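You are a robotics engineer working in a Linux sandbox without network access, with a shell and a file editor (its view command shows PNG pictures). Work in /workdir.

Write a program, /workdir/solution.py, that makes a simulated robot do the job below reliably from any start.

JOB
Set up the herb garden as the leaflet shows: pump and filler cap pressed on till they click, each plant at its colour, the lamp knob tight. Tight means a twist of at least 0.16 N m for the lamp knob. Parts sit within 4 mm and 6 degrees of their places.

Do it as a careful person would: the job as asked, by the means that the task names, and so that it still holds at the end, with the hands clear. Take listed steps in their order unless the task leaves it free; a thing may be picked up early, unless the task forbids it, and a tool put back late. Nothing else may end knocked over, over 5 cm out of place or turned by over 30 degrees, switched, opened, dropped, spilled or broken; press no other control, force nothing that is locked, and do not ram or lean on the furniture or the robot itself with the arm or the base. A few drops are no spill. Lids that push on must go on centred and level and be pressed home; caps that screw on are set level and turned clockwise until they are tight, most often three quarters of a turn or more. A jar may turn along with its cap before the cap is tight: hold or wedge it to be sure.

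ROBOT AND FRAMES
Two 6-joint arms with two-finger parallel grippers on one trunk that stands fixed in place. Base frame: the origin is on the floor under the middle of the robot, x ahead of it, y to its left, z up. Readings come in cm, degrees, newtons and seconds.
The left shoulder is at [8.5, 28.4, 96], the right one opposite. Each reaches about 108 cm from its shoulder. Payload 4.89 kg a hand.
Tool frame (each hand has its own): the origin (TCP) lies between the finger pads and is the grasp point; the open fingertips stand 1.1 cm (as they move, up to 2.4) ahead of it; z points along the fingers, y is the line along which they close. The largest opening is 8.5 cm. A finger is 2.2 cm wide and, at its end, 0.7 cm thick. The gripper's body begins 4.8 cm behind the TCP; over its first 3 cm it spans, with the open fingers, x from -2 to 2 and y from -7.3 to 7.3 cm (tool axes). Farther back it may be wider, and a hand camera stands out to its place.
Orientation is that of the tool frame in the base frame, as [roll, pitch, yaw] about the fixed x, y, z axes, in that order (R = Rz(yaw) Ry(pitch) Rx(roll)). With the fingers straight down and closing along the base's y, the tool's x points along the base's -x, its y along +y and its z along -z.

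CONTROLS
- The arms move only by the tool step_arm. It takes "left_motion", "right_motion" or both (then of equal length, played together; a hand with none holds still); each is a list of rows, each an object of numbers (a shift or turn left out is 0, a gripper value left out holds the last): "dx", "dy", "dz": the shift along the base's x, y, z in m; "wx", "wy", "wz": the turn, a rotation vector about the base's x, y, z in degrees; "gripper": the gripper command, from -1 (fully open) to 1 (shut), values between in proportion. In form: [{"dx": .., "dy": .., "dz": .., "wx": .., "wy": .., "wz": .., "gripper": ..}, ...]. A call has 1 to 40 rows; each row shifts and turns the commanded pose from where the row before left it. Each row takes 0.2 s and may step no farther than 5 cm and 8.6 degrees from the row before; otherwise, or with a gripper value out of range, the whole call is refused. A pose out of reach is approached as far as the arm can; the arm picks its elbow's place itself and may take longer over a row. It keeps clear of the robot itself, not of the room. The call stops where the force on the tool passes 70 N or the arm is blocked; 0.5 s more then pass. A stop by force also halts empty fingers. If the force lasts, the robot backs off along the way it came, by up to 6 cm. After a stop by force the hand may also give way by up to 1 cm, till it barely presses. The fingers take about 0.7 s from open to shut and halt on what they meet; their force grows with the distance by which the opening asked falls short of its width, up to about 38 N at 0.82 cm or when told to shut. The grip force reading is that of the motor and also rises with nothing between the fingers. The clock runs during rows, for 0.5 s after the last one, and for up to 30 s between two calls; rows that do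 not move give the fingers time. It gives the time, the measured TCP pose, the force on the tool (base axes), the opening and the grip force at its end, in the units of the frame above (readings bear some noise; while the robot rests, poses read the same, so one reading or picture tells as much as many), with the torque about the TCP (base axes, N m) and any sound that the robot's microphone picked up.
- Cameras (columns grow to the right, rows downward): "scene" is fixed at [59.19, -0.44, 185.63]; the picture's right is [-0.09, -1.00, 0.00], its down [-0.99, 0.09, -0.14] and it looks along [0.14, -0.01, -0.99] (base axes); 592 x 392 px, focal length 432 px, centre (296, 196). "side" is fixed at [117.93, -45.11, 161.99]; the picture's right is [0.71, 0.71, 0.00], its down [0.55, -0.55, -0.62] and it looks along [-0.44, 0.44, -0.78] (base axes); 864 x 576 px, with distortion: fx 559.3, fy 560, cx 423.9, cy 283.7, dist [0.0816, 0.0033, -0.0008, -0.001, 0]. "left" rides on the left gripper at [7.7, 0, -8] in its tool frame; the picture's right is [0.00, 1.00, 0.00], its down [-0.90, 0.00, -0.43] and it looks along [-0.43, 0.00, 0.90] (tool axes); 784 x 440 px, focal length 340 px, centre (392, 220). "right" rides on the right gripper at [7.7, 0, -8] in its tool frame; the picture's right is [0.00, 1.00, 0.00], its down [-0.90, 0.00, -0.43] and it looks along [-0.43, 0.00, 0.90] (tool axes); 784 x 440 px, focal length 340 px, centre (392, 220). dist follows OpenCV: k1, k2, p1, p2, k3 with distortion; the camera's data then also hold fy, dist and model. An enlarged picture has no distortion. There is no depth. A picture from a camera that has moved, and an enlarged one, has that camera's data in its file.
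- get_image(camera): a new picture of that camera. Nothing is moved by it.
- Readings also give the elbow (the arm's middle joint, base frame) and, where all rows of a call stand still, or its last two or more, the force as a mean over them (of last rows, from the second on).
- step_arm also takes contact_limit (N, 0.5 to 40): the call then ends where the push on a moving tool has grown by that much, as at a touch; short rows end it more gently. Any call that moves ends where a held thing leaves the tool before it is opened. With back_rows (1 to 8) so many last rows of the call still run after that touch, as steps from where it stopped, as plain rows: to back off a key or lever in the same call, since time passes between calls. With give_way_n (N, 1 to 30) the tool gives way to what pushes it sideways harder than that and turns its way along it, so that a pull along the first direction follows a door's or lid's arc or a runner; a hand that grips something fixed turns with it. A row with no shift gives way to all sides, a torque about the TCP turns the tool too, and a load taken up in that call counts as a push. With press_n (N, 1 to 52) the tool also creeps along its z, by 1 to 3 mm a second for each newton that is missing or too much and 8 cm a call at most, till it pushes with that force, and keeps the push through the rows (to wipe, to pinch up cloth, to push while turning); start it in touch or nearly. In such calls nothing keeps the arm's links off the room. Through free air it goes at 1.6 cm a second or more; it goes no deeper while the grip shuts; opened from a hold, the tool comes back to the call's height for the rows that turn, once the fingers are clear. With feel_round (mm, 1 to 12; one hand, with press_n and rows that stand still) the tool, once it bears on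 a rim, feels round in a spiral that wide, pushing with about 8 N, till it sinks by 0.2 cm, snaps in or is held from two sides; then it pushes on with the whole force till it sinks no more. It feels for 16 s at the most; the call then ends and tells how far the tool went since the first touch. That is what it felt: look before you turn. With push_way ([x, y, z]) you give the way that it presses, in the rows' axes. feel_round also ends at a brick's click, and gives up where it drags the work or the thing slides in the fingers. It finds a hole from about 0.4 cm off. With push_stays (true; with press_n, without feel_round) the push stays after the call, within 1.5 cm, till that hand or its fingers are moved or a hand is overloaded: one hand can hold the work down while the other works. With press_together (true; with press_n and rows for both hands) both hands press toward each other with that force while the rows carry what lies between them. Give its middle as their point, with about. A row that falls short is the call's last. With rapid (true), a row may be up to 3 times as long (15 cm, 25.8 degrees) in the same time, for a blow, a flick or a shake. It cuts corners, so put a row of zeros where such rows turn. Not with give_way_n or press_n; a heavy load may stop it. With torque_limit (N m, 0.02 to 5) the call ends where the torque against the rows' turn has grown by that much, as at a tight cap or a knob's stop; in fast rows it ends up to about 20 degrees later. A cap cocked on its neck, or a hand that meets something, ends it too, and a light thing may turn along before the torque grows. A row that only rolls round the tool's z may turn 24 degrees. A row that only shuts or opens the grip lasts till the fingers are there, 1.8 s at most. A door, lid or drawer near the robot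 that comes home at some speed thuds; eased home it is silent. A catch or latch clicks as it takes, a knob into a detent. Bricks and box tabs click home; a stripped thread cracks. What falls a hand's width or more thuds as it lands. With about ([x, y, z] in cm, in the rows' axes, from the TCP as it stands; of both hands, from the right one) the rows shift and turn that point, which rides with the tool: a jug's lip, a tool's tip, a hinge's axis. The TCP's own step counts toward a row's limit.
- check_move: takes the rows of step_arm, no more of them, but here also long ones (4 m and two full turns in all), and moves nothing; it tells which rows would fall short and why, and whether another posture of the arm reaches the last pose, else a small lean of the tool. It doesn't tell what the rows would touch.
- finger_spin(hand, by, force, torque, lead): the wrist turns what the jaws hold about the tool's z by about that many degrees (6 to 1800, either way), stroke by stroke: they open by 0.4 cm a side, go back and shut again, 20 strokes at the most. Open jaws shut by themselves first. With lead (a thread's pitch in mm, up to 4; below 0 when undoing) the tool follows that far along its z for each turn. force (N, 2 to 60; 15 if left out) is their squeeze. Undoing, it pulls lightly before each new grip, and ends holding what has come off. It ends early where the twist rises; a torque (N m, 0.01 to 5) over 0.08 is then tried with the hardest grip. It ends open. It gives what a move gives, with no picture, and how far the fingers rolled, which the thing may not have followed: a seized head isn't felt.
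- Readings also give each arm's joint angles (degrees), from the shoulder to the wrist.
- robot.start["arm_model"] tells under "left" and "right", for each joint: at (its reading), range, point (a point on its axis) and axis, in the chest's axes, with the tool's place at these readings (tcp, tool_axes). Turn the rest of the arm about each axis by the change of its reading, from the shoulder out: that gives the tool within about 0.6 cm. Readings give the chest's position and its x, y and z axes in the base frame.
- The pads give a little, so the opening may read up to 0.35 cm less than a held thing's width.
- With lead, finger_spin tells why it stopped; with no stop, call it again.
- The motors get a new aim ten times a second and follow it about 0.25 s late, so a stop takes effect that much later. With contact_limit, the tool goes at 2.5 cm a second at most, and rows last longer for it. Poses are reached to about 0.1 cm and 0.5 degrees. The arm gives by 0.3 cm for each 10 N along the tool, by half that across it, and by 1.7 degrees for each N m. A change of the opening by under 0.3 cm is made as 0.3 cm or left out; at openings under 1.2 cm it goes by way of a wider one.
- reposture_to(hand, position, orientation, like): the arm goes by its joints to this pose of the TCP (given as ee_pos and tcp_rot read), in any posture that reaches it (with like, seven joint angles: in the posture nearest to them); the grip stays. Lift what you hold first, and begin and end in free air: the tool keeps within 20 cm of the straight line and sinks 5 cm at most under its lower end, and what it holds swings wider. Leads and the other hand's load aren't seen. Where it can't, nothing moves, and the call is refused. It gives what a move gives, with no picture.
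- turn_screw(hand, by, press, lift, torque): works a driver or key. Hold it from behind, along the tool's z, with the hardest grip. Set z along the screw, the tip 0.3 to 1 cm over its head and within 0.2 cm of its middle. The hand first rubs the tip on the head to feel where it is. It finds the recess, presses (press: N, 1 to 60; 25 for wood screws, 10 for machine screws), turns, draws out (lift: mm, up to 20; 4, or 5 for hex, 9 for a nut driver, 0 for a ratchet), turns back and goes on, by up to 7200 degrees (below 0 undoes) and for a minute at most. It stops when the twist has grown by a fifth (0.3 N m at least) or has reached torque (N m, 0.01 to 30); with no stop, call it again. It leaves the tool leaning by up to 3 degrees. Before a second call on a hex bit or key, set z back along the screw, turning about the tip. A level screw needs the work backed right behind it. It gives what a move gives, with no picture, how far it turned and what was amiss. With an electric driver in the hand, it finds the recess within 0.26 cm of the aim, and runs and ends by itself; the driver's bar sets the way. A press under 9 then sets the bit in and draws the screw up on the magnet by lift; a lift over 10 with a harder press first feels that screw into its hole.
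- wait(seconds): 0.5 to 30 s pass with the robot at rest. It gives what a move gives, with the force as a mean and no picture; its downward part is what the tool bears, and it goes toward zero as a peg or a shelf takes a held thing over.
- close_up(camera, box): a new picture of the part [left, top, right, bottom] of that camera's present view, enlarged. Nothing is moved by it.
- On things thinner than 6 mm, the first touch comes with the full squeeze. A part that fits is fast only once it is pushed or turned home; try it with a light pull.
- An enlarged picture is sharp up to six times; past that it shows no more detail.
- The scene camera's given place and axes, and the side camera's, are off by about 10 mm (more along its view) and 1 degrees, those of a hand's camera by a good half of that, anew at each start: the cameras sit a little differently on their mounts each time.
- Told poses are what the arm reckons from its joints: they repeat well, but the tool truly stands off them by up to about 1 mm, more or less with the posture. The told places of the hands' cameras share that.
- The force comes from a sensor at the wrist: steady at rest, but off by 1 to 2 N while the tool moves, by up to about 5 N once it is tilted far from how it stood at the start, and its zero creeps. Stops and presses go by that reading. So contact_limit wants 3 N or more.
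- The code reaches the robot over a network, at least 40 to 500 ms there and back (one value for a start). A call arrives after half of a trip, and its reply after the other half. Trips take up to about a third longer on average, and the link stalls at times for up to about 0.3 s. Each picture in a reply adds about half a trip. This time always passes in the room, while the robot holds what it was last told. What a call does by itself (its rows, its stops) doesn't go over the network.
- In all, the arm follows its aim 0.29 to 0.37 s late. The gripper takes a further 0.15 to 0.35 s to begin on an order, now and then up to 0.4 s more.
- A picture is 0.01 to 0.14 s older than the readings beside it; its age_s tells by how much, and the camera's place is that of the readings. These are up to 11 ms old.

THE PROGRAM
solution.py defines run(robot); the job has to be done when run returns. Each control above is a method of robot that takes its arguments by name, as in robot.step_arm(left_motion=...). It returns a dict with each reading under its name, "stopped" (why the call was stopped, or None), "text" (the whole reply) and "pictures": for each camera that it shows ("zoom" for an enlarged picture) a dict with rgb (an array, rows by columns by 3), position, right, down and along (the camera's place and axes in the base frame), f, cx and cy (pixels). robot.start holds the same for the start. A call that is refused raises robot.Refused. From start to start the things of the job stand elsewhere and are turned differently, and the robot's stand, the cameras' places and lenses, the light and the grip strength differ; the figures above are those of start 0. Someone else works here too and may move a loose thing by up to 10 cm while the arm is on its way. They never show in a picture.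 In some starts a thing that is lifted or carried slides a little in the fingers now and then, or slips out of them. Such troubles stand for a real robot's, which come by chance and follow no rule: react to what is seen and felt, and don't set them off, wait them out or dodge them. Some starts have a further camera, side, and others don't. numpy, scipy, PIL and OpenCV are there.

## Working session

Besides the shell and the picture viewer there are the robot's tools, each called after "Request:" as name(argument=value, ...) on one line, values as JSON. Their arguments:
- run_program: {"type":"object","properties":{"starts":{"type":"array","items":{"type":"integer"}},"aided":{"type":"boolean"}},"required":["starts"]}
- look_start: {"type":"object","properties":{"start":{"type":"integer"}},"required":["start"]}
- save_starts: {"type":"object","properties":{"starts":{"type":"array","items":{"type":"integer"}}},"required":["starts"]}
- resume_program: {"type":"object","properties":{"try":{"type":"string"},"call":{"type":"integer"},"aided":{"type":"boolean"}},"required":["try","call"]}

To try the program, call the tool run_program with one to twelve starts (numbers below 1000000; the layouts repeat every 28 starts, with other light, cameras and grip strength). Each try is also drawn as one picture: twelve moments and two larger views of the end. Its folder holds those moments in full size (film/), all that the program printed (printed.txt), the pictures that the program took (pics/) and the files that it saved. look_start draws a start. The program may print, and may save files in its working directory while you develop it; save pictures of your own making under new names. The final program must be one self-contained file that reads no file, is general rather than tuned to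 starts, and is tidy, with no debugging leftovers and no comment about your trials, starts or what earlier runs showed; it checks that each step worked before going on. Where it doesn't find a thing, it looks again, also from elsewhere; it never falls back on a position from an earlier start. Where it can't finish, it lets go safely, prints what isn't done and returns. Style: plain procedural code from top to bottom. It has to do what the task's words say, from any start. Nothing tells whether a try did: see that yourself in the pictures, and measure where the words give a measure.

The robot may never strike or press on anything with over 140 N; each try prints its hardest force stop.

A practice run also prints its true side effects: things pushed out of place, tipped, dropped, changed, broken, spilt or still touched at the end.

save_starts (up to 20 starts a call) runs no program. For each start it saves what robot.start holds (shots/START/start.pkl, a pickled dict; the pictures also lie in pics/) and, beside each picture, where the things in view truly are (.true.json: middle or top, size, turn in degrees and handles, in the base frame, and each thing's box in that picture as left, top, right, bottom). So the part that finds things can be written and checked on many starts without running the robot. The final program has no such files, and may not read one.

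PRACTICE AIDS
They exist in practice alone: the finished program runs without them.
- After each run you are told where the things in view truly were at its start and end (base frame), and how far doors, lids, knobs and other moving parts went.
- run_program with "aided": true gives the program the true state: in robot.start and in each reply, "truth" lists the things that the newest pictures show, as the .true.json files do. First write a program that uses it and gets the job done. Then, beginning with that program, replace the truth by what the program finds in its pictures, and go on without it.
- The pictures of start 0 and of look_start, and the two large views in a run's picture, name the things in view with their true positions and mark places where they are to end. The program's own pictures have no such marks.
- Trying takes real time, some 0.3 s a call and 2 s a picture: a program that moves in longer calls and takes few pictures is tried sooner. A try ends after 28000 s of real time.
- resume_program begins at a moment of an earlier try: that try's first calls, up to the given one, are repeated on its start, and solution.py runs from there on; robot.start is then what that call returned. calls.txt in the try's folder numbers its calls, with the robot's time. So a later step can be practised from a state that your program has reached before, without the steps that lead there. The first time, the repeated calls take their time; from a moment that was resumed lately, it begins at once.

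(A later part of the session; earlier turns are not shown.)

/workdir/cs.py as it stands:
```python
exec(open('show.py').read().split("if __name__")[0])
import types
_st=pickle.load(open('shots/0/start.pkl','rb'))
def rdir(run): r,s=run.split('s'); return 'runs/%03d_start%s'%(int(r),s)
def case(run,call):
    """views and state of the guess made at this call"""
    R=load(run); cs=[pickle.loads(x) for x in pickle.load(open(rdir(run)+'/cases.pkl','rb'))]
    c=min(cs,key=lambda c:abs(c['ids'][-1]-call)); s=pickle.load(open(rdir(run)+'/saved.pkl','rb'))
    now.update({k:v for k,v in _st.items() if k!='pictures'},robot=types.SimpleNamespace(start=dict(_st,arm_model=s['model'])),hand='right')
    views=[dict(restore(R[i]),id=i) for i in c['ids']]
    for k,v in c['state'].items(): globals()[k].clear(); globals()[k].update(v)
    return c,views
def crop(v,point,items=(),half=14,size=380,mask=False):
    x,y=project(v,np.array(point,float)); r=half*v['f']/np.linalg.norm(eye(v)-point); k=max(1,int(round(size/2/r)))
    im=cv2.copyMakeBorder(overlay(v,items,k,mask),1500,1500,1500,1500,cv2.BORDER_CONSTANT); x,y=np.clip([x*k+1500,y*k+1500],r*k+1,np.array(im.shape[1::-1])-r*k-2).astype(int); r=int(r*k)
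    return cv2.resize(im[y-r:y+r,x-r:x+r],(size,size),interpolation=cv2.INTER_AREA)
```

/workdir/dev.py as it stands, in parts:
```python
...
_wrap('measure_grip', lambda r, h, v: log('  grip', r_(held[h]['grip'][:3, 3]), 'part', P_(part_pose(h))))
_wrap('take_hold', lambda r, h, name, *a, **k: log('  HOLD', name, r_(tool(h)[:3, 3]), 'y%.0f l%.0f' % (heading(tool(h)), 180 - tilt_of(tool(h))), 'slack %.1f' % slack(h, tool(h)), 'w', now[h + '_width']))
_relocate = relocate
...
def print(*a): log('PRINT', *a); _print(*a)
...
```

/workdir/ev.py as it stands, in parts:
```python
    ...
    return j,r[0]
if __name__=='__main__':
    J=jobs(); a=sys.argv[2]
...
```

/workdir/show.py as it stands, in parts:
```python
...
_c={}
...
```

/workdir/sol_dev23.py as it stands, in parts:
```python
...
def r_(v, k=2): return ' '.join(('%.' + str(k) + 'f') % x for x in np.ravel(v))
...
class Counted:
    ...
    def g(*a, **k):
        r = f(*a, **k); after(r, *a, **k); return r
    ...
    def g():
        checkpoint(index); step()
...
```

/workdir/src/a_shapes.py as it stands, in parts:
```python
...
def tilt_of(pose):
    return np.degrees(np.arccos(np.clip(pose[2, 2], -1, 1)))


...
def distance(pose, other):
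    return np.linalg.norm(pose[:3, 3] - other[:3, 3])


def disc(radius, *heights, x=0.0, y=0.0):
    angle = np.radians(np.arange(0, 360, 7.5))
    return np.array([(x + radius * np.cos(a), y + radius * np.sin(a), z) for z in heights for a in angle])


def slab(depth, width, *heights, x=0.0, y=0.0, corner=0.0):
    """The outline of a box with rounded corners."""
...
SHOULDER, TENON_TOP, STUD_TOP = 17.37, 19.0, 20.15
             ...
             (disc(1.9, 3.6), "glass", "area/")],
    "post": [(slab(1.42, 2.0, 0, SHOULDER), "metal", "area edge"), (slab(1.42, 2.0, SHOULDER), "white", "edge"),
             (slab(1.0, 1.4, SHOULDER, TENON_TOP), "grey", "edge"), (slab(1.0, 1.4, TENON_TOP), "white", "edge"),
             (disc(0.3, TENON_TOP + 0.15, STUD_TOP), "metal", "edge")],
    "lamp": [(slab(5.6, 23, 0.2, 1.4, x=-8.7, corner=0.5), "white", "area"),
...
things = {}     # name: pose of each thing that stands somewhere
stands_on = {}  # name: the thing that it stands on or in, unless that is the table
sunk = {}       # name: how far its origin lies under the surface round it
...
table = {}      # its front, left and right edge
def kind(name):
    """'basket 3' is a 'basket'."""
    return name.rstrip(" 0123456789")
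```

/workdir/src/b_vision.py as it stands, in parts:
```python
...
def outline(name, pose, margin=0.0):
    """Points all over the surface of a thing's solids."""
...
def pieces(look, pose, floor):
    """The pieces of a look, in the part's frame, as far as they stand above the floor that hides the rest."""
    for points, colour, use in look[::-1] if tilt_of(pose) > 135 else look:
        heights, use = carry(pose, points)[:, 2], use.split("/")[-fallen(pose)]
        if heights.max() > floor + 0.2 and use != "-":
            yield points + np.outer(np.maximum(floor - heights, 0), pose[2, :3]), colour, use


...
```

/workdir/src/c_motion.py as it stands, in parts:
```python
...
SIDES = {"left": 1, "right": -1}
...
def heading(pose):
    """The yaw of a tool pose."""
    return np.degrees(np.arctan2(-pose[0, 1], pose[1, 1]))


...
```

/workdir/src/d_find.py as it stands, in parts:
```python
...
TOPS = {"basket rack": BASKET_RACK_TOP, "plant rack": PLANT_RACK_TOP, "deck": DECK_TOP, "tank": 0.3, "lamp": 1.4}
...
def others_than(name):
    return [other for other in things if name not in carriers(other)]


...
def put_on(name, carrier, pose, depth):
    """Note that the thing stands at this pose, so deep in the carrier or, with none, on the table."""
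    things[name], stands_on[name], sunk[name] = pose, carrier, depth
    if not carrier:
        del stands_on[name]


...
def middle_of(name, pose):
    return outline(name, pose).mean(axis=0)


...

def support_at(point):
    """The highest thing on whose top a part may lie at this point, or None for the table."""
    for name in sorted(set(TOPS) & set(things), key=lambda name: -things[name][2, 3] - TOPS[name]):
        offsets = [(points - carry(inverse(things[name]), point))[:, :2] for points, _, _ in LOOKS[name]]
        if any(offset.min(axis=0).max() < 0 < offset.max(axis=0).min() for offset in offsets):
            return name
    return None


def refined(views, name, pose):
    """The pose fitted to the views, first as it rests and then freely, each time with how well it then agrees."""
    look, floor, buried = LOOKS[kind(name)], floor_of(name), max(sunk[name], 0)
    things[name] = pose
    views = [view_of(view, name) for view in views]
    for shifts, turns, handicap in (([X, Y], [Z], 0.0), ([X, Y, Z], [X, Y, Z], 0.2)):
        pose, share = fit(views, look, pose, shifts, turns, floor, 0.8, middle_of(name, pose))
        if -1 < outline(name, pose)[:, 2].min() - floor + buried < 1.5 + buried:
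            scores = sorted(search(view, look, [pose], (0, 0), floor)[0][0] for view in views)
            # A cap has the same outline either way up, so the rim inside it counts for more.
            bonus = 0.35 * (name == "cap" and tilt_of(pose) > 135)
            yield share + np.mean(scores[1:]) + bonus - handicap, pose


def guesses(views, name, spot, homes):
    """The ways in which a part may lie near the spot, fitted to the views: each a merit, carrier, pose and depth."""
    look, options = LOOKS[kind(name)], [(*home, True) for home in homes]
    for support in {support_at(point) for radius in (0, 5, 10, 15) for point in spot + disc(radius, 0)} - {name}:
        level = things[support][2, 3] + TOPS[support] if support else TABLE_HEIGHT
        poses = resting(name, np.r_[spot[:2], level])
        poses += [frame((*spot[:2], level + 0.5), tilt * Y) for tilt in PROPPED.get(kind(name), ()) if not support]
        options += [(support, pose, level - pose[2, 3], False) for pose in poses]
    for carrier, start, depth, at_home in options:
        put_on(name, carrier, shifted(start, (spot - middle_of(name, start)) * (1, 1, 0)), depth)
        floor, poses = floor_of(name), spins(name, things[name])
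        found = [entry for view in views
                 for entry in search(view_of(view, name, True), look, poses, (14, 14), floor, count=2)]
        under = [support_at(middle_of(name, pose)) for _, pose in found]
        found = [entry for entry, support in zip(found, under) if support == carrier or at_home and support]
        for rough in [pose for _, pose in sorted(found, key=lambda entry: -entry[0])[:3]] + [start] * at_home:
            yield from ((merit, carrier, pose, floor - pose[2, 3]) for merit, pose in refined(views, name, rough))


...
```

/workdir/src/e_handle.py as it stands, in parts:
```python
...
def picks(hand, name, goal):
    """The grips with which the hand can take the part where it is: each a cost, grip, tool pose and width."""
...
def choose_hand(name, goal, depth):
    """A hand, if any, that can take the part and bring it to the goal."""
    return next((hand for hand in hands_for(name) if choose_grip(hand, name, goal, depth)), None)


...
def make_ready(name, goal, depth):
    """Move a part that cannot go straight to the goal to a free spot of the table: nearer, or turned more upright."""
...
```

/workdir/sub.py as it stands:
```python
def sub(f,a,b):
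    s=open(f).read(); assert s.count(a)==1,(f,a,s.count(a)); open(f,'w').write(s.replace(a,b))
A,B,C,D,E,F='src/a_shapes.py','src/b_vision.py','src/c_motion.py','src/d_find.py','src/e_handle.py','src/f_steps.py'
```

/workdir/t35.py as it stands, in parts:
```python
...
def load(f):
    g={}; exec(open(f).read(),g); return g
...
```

View /workdir/v/a.png

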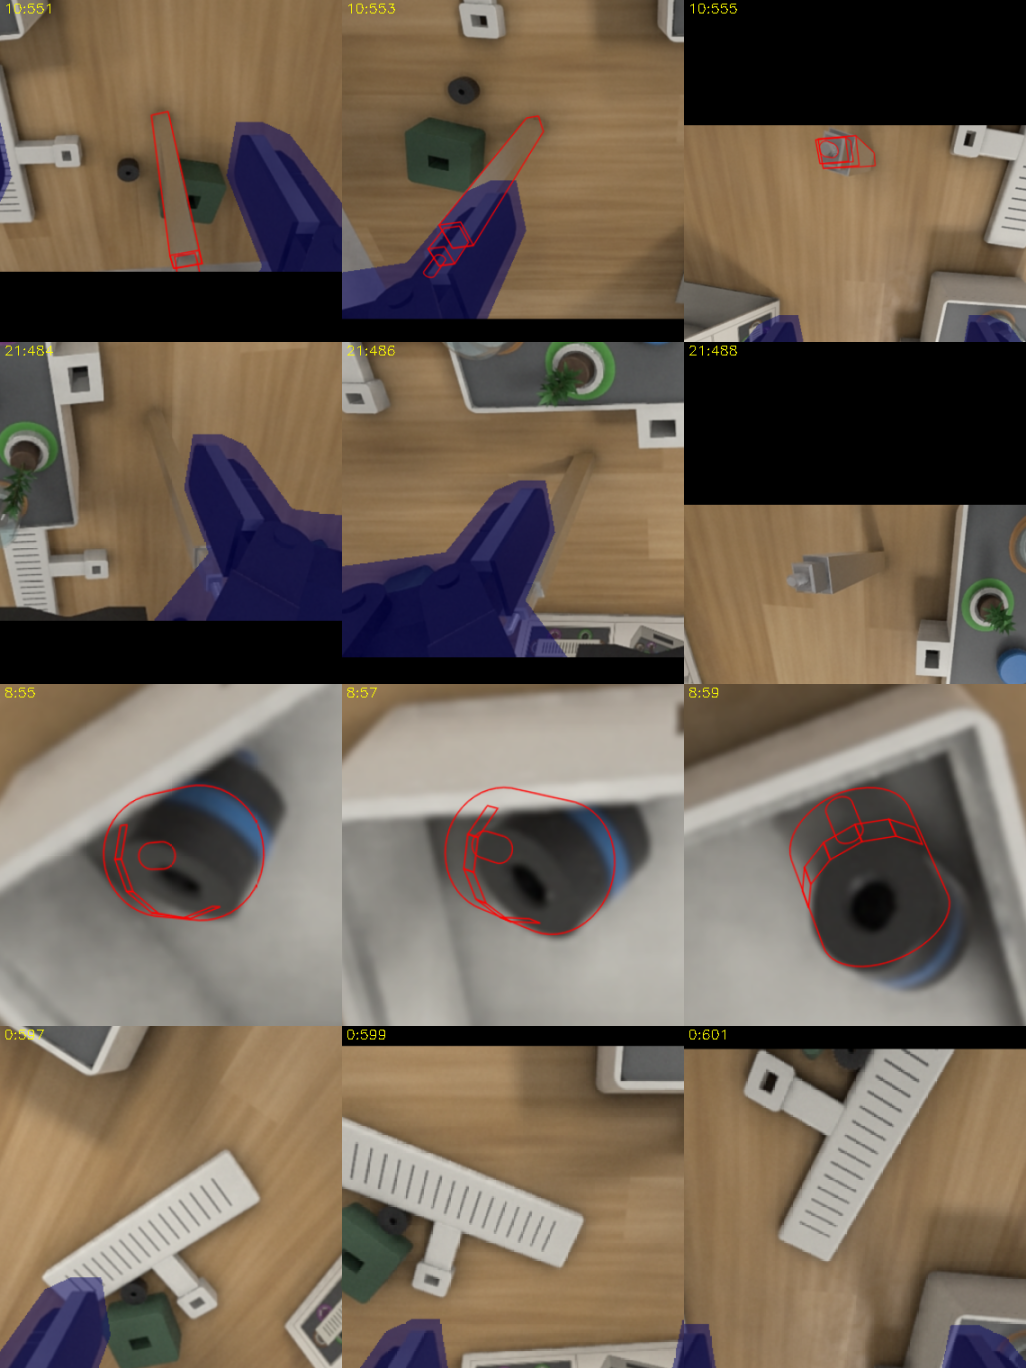

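```bash
cd /workdir && python3 - <<'E'
from sub import *
sub(B,'look[::-1] if tilt_of(pose) > 135 else look','look[::-1] if tilt_of(pose) > 160 else look')
sub(D,'''def support_at(point):
    """The highest thing on whose top a part may lie at this point, or None for the table."""
    for name in sorted(set(TOPS) & set(things), key=lambda name: -things[name][2, 3] - TOPS[name]):''',
'''def support_at(point, part):
    """The highest thing on whose top the part may lie at this point, or None for the table."""
    for name in sorted(set(TOPS) & set(things) - {part}, key=lambda name: -things[name][2, 3] - TOPS[name]):''')
sub(D,'''{support_at(point) for radius in (0, 5, 10, 15) for point in spot + disc(radius, 0)} - {name}:''','''{support_at(point, name) for radius in (0, 5, 10, 15) for point in spot + disc(radius, 0)}:''')
sub(D,'support_at(middle_of(name, pose)) for','support_at(middle_of(name, pose), name) for')
sub(A,'''    "post": [(slab(1.42, 2.0, 0, SHOULDER), "metal", "area edge"), (slab(1.42, 2.0, SHOULDER), "white", "edge"),''','''    "post": [(slab(1.42, 2.0, 0, SHOULDER), "metal", "edge/area edge"), (slab(1.42, 2.0, SHOULDER), "white", "edge"),''')
sub(A,'''             (disc(0.3, TENON_TOP + 0.15, STUD_TOP), "metal", "edge")],''','''             (disc(0.3, TENON_TOP + 0.15, STUD_TOP), "metal", "edge"),
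             (np.r_[slab(1.42, 2.0, SHOULDER), slab(1.0, 1.4, TENON_TOP)], "metal", "area/-")],''')
sub(D,'''        if -1 < outline(name, pose)[:, 2].min() - floor + buried < 1.5 + buried:''','''        taken = any(kind(other) == kind(name) and distance(things[other], pose) < 1.5 for other in others_than(name))
        if -1 < outline(name, pose)[:, 2].min() - floor + buried < 1.5 + buried and not taken:''')
E
python3 ev.py a 58s10:555,58s21:488,57s8:59,58s0:601,58s0:554,58s7:504
cat > t45.py <<'E'
exec(open('cs.py').read())
import time
def pick_up(h,n,p,d): print('   via',h,p[:3,3].round(1),round(tilt_of(p)))
def set_down(*a): pass
def set_opening(*a): pass
def travel(h,p): pass
def play(*a,**k): return {'stopped':None}
def move(h,g,**k):
    if len(g)>1 or 'press_n' in k: print('   push',h,[p[:3,3].round(1) for p in g],'y%.0f l%.0f'%(heading(g[0]),180-tilt_of(g[0])),k)
    return {'stopped':True}
def plan(run,call):
    c,views=case(run,call); name=c['name']; r=pickle.load(open('ev.pkl','rb')).get((run,call))
    if r is None:
        R=load(run); st=pickle.loads(R[min(k for k in R if k>c['ids'][-1])]['state']) if max(R)>c['ids'][-1] else pickle.loads(pickle.load(open(rdir(run)+'/saved.pkl','rb'))['end'][1])
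        r=(0,st['stands_on'].get(name),st['things'][name],st['sunk'].get(name,0))
    put_on(name,*r[1:]); car,goal,depth=c['homes'][0]; t=time.time()
    print(run,call,name,r[1],middle_of(name,r[2]).round(1),'t%.0f'%tilt_of(r[2]),'picks',[len(picks(h,name,goal)) for h in SIDES],'direct',choose_hand(name,goal,depth))
    if not choose_hand(name,goal,depth):
        try: make_ready(name,goal,depth)
        except Trouble as e: print('  ',e,'%.0fs'%(time.time()-t))
    _c.clear()
if __name__=='__main__':
    for a in sys.argv[1].split(','): plan(a.split(':')[0],int(a.split(':')[1]))
E

```

```text
57s8:59 pump was 0.59 now 0.96 (next 0.46) tank [86.9 -5.  75.9] t141 moved 2.0  86s
58s0:554 post was 1.58 now 1.68 (next 0.75) None [82.2 -3.7 87.1] t0 moved 0.1  87s
58s0:601 lamp was 0.30 now 1.78 (next 0.00) None [ 89.8 -27.9  74.8] t0 moved 23.0  49s
58s10:555 post was 0.75 now 1.57 (next 0.69) None [ 90.  -28.   87.1] t0 moved 0.2  93s
58s21:488 post was 0.94 now 0.95 (next 0.94) None [83.9 -2.3 87.1] t0 moved 19.8  80s
58s7:504 lamp was 0.50 now 0.50 (next 0.46) deck [76.5 -1.7 82.8] t0 moved 0.0  84s
```

```bash
cd /workdir && timeout 560 python3 t45.py 58s0:316,58s3:302,58s7:250,58s7:300,58s10:354,58s17:291,58s21:265,58s3:485,58s14:545,58s17:550,58s0:589,58s25:797,57s19:59,57s26:138
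```

```text
58s0 316 basil 1 plant rack [95.8 32.1 78.6] t85 picks [1, 0] direct None
   there is no room to grip the basil 1 7s
58s3 302 basil 2 plant rack [93.  36.7 78.6] t85 picks [0, 0] direct None
   there is no room to grip the basil 2 2s
58s7 250 basil 2 None [87.4  7.7 75.2] t85 picks [9, 0] direct None
   via left [96.5  5.  74.8] 85
58s7 300 rosemary 2 None [61.9  0.5 75.1] t88 picks [0, 0] direct None
   there is no room to grip the rosemary 2 14s
58s10 354 rosemary 1 None [88.8 21.8 77.6] t55 picks [29, 0] direct None
   via left [92.1  7.8 74. ] 0
58s17 291 rosemary 2 None [77.2 22.3 79.4] t0 picks [6, 3] direct left
58s21 265 basil 2 None [76.3 30.5 75.2] t85 picks [0, 0] direct None
   there is no room to grip the basil 2 5s
58s3 485 post None [86.1 -6.5 80.3] t64 picks [3, 7] direct None
   via right [115.5  -3.6  74.7] 90
58s14 545 post None [80.7 -3.6 81. ] t61 picks [8, 12] direct None
   via right [111.   -3.   74.7] 90
58s17 550 post None [80.8 -9.6 80.4] t63 picks [8, 12] direct None
   via right [110.5  -7.1  74.7] 90
58s0 589 lamp None [ 84.1 -18.5  74.8] t0 picks [0, 4] direct right
58s25 797 knob None [85.5 -3.5 74.7] t0 picks [0, 0] direct None
   there is no room to grip the knob 14s
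57s19 59 pump tank [87.  -6.7 77.3] t0 picks [0, 0] direct None
   there is no room to grip the pump 10s
57s26 138 cap None [82.7 -7.1 74.8] t0 picks [0, 0] direct None
   there is no room to grip the cap 11s
```

```bash
cd /workdir && ls && wc -l src/*.py && python3 lint.py; diff <(cat src_bak6/*.py) <(cat src/*.py) | wc -l
```

```text
blocks.pkl
build.py
cal4.pkl
cs.py
dev.py
devlib.py
e1.py
e2.py
e3.py
e4.py
e5.py
e6.py
e7.py
e8.py
e9.py
e_keep.py
ends.py
ev.pkl
ev.py
exp_askew.py
exp_d1.py
exp_d2.py
exp_drops.py
exp_short.py
fake.py
final_v1.py
final_v2.py
final_v3.py
final_v4.py
final_v5.py
final_v6.py
gs.py
layouts.pkl
lg.sh
lint.py
m0.pkl
m1.py
m2.py
m3.py
m4.py
m5.py
m6.py
mont.py
o0
o0.txt
o1
o1.txt
o2.txt
o3.txt
p.py
p1.txt
p2.txt
pics
plan0.py
plan1.py
pump100.pkl
qs.py
rd.sh
runs
shots
show.py
sm.sh
soil.pkl
sol_dev23.py
solution.py
src
src_bak5
src_bak6
start0
sub.py
t1.py
t10.py
t11.py
t12.py
t13.py
t14.py
t15.py
t16.py
t17.py
t18.py
t19.py
t2.py
t20.py
t21.py
t22.py
t23.py
t24.py
t25.py
t26.py
t27.py
t28.py
t29.py
t3.py
t30.py
t31.py
t32.py
t33.py
t34.py
t35.py
t36.py
t37.py
t38.py
t39.py
t4.py
t40.py
t41.py
t42.py
t43.py
t44.py
t45.py
t5.py
t6.py
t7.py
t8.py
t9.py
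v
vis0.py
x1.py
x_post.py
  227 src/a_shapes.py
  245 src/b_vision.py
  205 src/c_motion.py
  311 src/d_find.py
  409 src/e_handle.py
  190 src/f_steps.py
 1587 total
unused top ['run']
disc unused set() undefined {'y', 'x'} shadows set()
slab unused set() undefined {'y', 'x', 'corner'} shadows set()
82
```

```bash
cd /workdir && cat src/a_shapes.py
```

```text
"""Set up the herb garden in the leaflet's order.

Lengths are in cm, angles in degrees, and a pose is a 4 x 4 matrix in the base frame. Each part has a model of its
shape and colours, with the origin at the middle of its foot. A part is found by sliding that model over a picture
and measured by fitting its outline to the picture's edges.
"""
import itertools

import cv2
import numpy as np
from scipy.optimize import least_squares, linear_sum_assignment
from scipy.spatial.transform import Rotation

X, Y, Z = np.eye(3)


class Trouble(Exception):
    """A step did not go as it should."""


class Lost(Trouble):
    """A part left the fingers, or is not where it should be."""


# ---------------------------------------------------------------- geometry

def frame(position=(0, 0, 0), turn=(0, 0, 0)):
    """The pose at this position, turned by this rotation vector."""
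    pose = np.eye(4)
    pose[:3, :3] = Rotation.from_rotvec(np.radians(turn)).as_matrix()
    pose[:3, 3] = position
    return pose


def upright(position, yaw=0.0):
    return frame(position, yaw * Z)


def shifted(pose, shift):
    return frame(shift) @ pose


def turned(pose, turn, pivot):
    return frame(pivot, turn) @ frame(-np.asarray(pivot)) @ pose


def carry(pose, points):
    return np.asarray(points, float) @ pose[:3, :3].T + pose[:3, 3]


def inverse(pose):
    return np.linalg.inv(pose)


def yaw_of(pose):
    return np.degrees(np.arctan2(pose[1, 0], pose[0, 0]))


def tilt_of(pose):
    return np.degrees(np.arccos(np.clip(pose[2, 2], -1, 1)))


def fallen(pose):
    return bool(tilt_of(pose) > 40)


def difference(start, goal):
    """The shift and the turn that lead from one pose to another."""
    turn = Rotation.from_matrix(goal[:3, :3] @ start[:3, :3].T).as_rotvec()
    return goal[:3, 3] - start[:3, 3], np.degrees(turn)


def distance(pose, other):
    return np.linalg.norm(pose[:3, 3] - other[:3, 3])


def disc(radius, *heights, x=0.0, y=0.0):
    angle = np.radians(np.arange(0, 360, 7.5))
    return np.array([(x + radius * np.cos(a), y + radius * np.sin(a), z) for z in heights for a in angle])


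def slab(depth, width, *heights, x=0.0, y=0.0, corner=0.0):
    """The outline of a box with rounded corners."""
    points = []
    for z in heights:
        for quarter, (sx, sy) in enumerate([(1, 1), (-1, 1), (-1, -1), (1, -1)]):
            for a in np.radians(90 * quarter + np.linspace(0, 90, 5 if corner else 1)):
                points.append((x + sx * (depth / 2 - corner) + corner * np.cos(a),
                               y + sy * (width / 2 - corner) + corner * np.sin(a), z))
    return np.array(points)


# ---------------------------------------------------------------- the parts

TABLE_HEIGHT = 74.0
TANK_TOP, SEAT_TOP, LEDGE = 8.3, 0.8, 7.4
SOCKET_X, SOCKET_FLOOR = 8.7, 4.3
DECK_TOP, NECK_TOP, CAP_FOOT = 0.6, 2.2, 1.0
FLANGE, BASKET_TOP, PLUG_TOP, PLUG_FOOT = 4.0, 4.8, 5.6, 0.4
SHOULDER, TENON_TOP, STUD_TOP = 17.37, 19.0, 20.15
HUB_TOP, KNOB_TOP = 1.8, 1.4
BASKET_RACK_TOP, PLANT_RACK_TOP, BLOCK_TOP, HOLDER_FLOOR = 4.44, 3.44, 3.52, 0.4
RINGS = [((0, -11.5), "orange"), ((3.6, -5.8), "green"), ((-3.6, -5.8), "purple"),
         ((3.6, 5.8), "purple"), ((-3.6, 5.8), "green"), ((0, 11.5), "orange")]
RACK_HOLES = [(x, y) for y in (-6.2, 0, 6.2) for x in (-3.1, 3.1)]

CONTRAST = np.array([(0.33, 0.33, 0.33), (1.2, 0, -1.2), (-0.7, 1.4, -0.7)]).T

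# A colour: its ranges of warmth, tint and brightness.
COLOURS = {
    "wood": ((0.13, 0.36), (-0.045, 0.08), (32, 260)),
    "white": ((-0.08, 0.08), (-0.07, 0.07), (88, 400)),
    "grey": ((-0.07, 0.06), (-0.07, 0.07), (36, 115)),
    "black": ((-0.10, 0.22), (-0.07, 0.06), (-50, 50)),
    "hollow": ((-0.10, 0.25), (-0.07, 0.07), (-50, 92)),
    "blue": ((-1, -0.13), (-0.25, 0.15), (10, 400)),
    "rack": ((-0.12, 0.08), (0.06, 0.28), (10, 120)),
    "green": ((-0.12, 0.2), (0.25, 1), (15, 400)),
    "purple": ((-0.15, 0.13), (-1, -0.14), (15, 400)),
    "orange": ((0.24, 1), (-0.2, -0.01), (40, 400)),
    "soil": ((0.07, 0.195), (-0.09, 0.004), (5, 95)),
    "glass": ((-0.04, 0.145), (-0.02, 0.1), (45, 170)),
    "metal": ((-0.04, 0.17), (-0.05, 0.05), (45, 400)),
}

# A look: convex pieces from the lowest to the highest, each with its colour and with what counts in a picture, its
# area or its edge. After a slash comes what counts once the part has fallen over; a dash leaves the piece out.
PLUG = [(np.r_[disc(0.74, 0), disc(1.0, 2.8), disc(1.1, PLUG_TOP)], "soil", "area edge")]
LEAF = np.array([(0.1, 0, -0.1), (0.45, 0.28, 0), (0.45, -0.28, 0), (1, 0, 0.1)])
LOOKS = {
    "leaflet": [(np.r_[slab(0, 42, 0.4), slab(0, 42, 10.4, x=5)], "white", "area edge"),
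                (np.r_[slab(0, 44, 9.4, x=4.5), slab(0, 44, 28.5, x=14)], None, "")],
    "tank": [(slab(3.4, 3.95, 0, TANK_TOP, x=SOCKET_X), "white", "area"),
             (slab(14, 30, 0.1, TANK_TOP, corner=0.6), "white", "area edge"),
             (slab(1.47, 2.11, TANK_TOP, x=SOCKET_X), "hollow", "area edge"),
             (disc(2.0, SEAT_TOP), "hollow", "edge")],
    "deck": [(slab(13, 29, DECK_TOP), "grey", "area")]
    + [(disc(2.55, DECK_TOP, x=x, y=y), colour, "area edge") for (x, y), colour in RINGS]
    + [(disc(1.75, DECK_TOP, x=x, y=y), None, "") for (x, y), _ in RINGS]
    + [(disc(1.85, DECK_TOP, NECK_TOP + 0.3), None, "")],
    "basket rack": [(slab(12.35, 18.93, 0, BASKET_RACK_TOP, corner=0.6), "rack", "edge"),
                    (slab(12.35, 18.93, BASKET_RACK_TOP, corner=0.6), "rack", "area")]
    + [(disc(1.9, BASKET_RACK_TOP, BASKET_RACK_TOP + 0.8, x=x, y=y), None, "") for x, y in RACK_HOLES],
    "plant rack": [(slab(12.35, 18.93, 0, PLANT_RACK_TOP, corner=0.6), "rack", "edge"),
                   (slab(12.35, 18.93, PLANT_RACK_TOP, corner=0.6), "rack", "area")]
    + [(disc(1.2, PLANT_RACK_TOP, 6, x=x, y=y), None, "") for x, y in RACK_HOLES],
    "block": [(slab(6.76, 6.76, 0, BLOCK_TOP, corner=0.6), "rack", "area edge"),
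              (slab(1.9, 2.3, BLOCK_TOP, STUD_TOP), None, "")],
    "pump": [(np.r_[disc(1.8, 0.05, 3.15), disc(1.6, 3.35)], "black", "area edge")]
    + [(carry(frame(turn=yaw * Z), slab(0, 0.95, 1.4, 2.0, x=-1.75)), "blue", "-/area") for yaw in range(-60, 61, 30)]
    + [(disc(0.4, 3.35, 4.33), "blue", "area edge")],
    "cap": [(disc(1.5, 0), "blue", "/edge"), (np.r_[disc(1.83, 0.03, 1.32), disc(1.68, 1.47)], "blue", "area edge")],
    "basket": [(np.r_[disc(1.05, 0), disc(1.5, FLANGE)], "white", "area/area edge"),
               (disc(1.8, FLANGE, BASKET_TOP), "white", "area edge"),
               (disc(1.3, BASKET_TOP), None, "")],
    "seed plug": PLUG,
    "basil": PLUG + [(carry(upright(height * Z, yaw), LEAF * size), "purple", "area")
                     for height, yaw, size in [(7.5, 0, 1.9), (7.5, 180, 1.9), (8.7, 90, 1.65), (8.7, 270, 1.65)]],
    "rosemary": PLUG + [(np.r_[disc(0.8, 6.8), disc(0.6, 10.8)], "green", "/area")],
    "dome": [(np.r_[disc(2.17, 0, 3.1), disc(1.8, 3.7)], "glass", "edge/area edge"),
             (disc(1.9, 3.6), "glass", "area/")],
    "post": [(slab(1.42, 2.0, 0, SHOULDER), "metal", "edge/area edge"), (slab(1.42, 2.0, SHOULDER), "white", "edge"),
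             (slab(1.0, 1.4, SHOULDER, TENON_TOP), "grey", "edge"), (slab(1.0, 1.4, TENON_TOP), "white", "edge"),
             (disc(0.3, TENON_TOP + 0.15, STUD_TOP), "metal", "edge"),
             (np.r_[slab(1.42, 2.0, SHOULDER), slab(1.0, 1.4, TENON_TOP)], "metal", "area/-")],
    "lamp": [(slab(5.6, 23, 0.2, 1.4, x=-8.7, corner=0.5), "white", "area"),
             (slab(5, 2.6, 0.2, 1.6, x=-3.9), "white", "area"),
             (slab(3.0, 3.4, 0.1, HUB_TOP - 0.05, corner=0.4), "white", "area"),
             (slab(1.06, 1.46, HUB_TOP), "hollow", "area edge")]
    + [(slab(3.22, 0.2, 1.6, x=-8.7, y=y), "hollow", "edge") for y in np.arange(-9, 9.1, 1.2)],
    "knob": [(disc(1.38, 0.1, KNOB_TOP), "black", "area edge"), (disc(0.32, KNOB_TOP), "black", "edge")],
}
LOOKS["full rack"] = LOOKS["basket rack"] + [(points + (x, y, HOLDER_FLOOR), colour, use)
                                             for x, y in RACK_HOLES for points, colour, use in LOOKS["basket"][1:]]

# The turn after which a thing looks the same again. Things that are not listed are round.
PERIODS = {"leaflet": 180, "tank": 180, "deck": 180, "basket rack": 180, "plant rack": 180, "block": 90, "post": 180,
           "lamp": 360, "basil": 180}
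KEYED = ("deck", "post", "lamp")

# How a part that has fallen over may lie: its tilt, its roll, and the height of its origin.
RESTS = {"pump": [(90, 0, 1.8), (141, 0, 3.6)], "cap": [(180, 0, 1.47), (90, 0, 1.83)],
         "basket": [(79.4, 0, 1.03), (180, 0, 4.8)], "seed plug": [(88, 0, 0.9)], "rosemary": [(88, 0, 0.9)],
         "basil": [(85, 45, 0.8), (85, 135, 0.8)], "dome": [(180, 0, 3.7), (90, 0, 2.17)],
         "post": [(90, 0, 0.71), (90, 90, 1.0)], "knob": [(90, 0, 1.38)]}

# The tilts at which a long part is looked for that has come to lean on something.
PROPPED = {"seed plug": (55,), "rosemary": (25, 55), "basil": (25, 55), "post": (50, 62)}

# The room that a part takes: boxes as middle x, y, half depth, half width, added radius, foot and top.
SOLIDS = {
    "leaflet": [(x + 8, 0, 8, 21, 0, 0, 2 * x + 4) for x in np.arange(0, 14, 2.0)],
    "tank": [(x, 0, 0.4, 15, 0, 0, TANK_TOP) for x in (-6.6, 6.6)]
    + [(0, y, 7, 0.4, 0, 0, TANK_TOP) for y in (-14.6, 14.6)] + [(SOCKET_X, 0, 1.7, 2, 0, 0, TANK_TOP)],
    "deck": [(0, 0, 6.5, 14.5, 0, 0, DECK_TOP), (0, 0, 0, 0, 1.5, 0, NECK_TOP)],
    "basket rack": [(0, 0, 6.2, 9.5, 0, 0, BASKET_RACK_TOP)],
    "plant rack": [(0, 0, 6.2, 9.5, 0, 0, PLANT_RACK_TOP)],
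    "block": [(0, 0, 2.8, 2.8, 0.6, 0, BLOCK_TOP)],
    "pump": [(0, 0, 0, 0, 1.8, 0, 3.35), (0, 0, 0, 0, 0.4, 3.35, 4.35)],
    "cap": [(0, 0, 0, 0, 1.83, 0, 1.5)],
    "basket": [(0, 0, 0, 0, 1.4, 0, FLANGE), (0, 0, 0, 0, 1.8, FLANGE, BASKET_TOP)],
    "seed plug": [(0, 0, 0, 0, 1.1, 0, PLUG_TOP)],
    "basil": [(0, 0, 0, 0, 1.1, 0, PLUG_TOP), (0, 0, 0, 0, 1.8, 7.2, 8.8)],
    "rosemary": [(0, 0, 0, 0, 1.1, 0, PLUG_TOP), (0, 0, 0, 0, 0.9, PLUG_TOP, 10.6)],
    "dome": [(0, 0, 0, 0, 2.2, 0, 3.7)],
    "post": [(0, 0, 0.7, 1.0, 0, 0, TENON_TOP), (0, 0, 0, 0, 0.3, TENON_TOP, STUD_TOP)],
    "lamp": [(-8.7, 0, 2.8, 11.5, 0, 0, 1.6), (-3.7, 0, 2.3, 1.3, 0, 0, 1.6), (0, 0, 1.5, 1.7, 0, 0, HUB_TOP)],
    "knob": [(0, 0, 0, 0, 1.4, 0, KNOB_TOP)],
}

# What is known so far.
now = {}        # the robot and its latest readings
things = {}     # name: pose of each thing that stands somewhere
stands_on = {}  # name: the thing that it stands on or in, unless that is the table
sunk = {}       # name: how far its origin lies under the surface round it
held = {}       # hand: the name of the part that it holds, its width, and its pose in the tool frame (grip)
gains = {}      # camera: factors that even out its colour cast and brightness
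mounts = {}     # camera: shift and turn by which it sits off its told place
levels = {}     # hand: by how much it reads heights too high, judged by the table
table = {}      # its front, left and right edge


def kind(name):
    """'basket 3' is a 'basket'."""
    return name.rstrip(" 0123456789")
```

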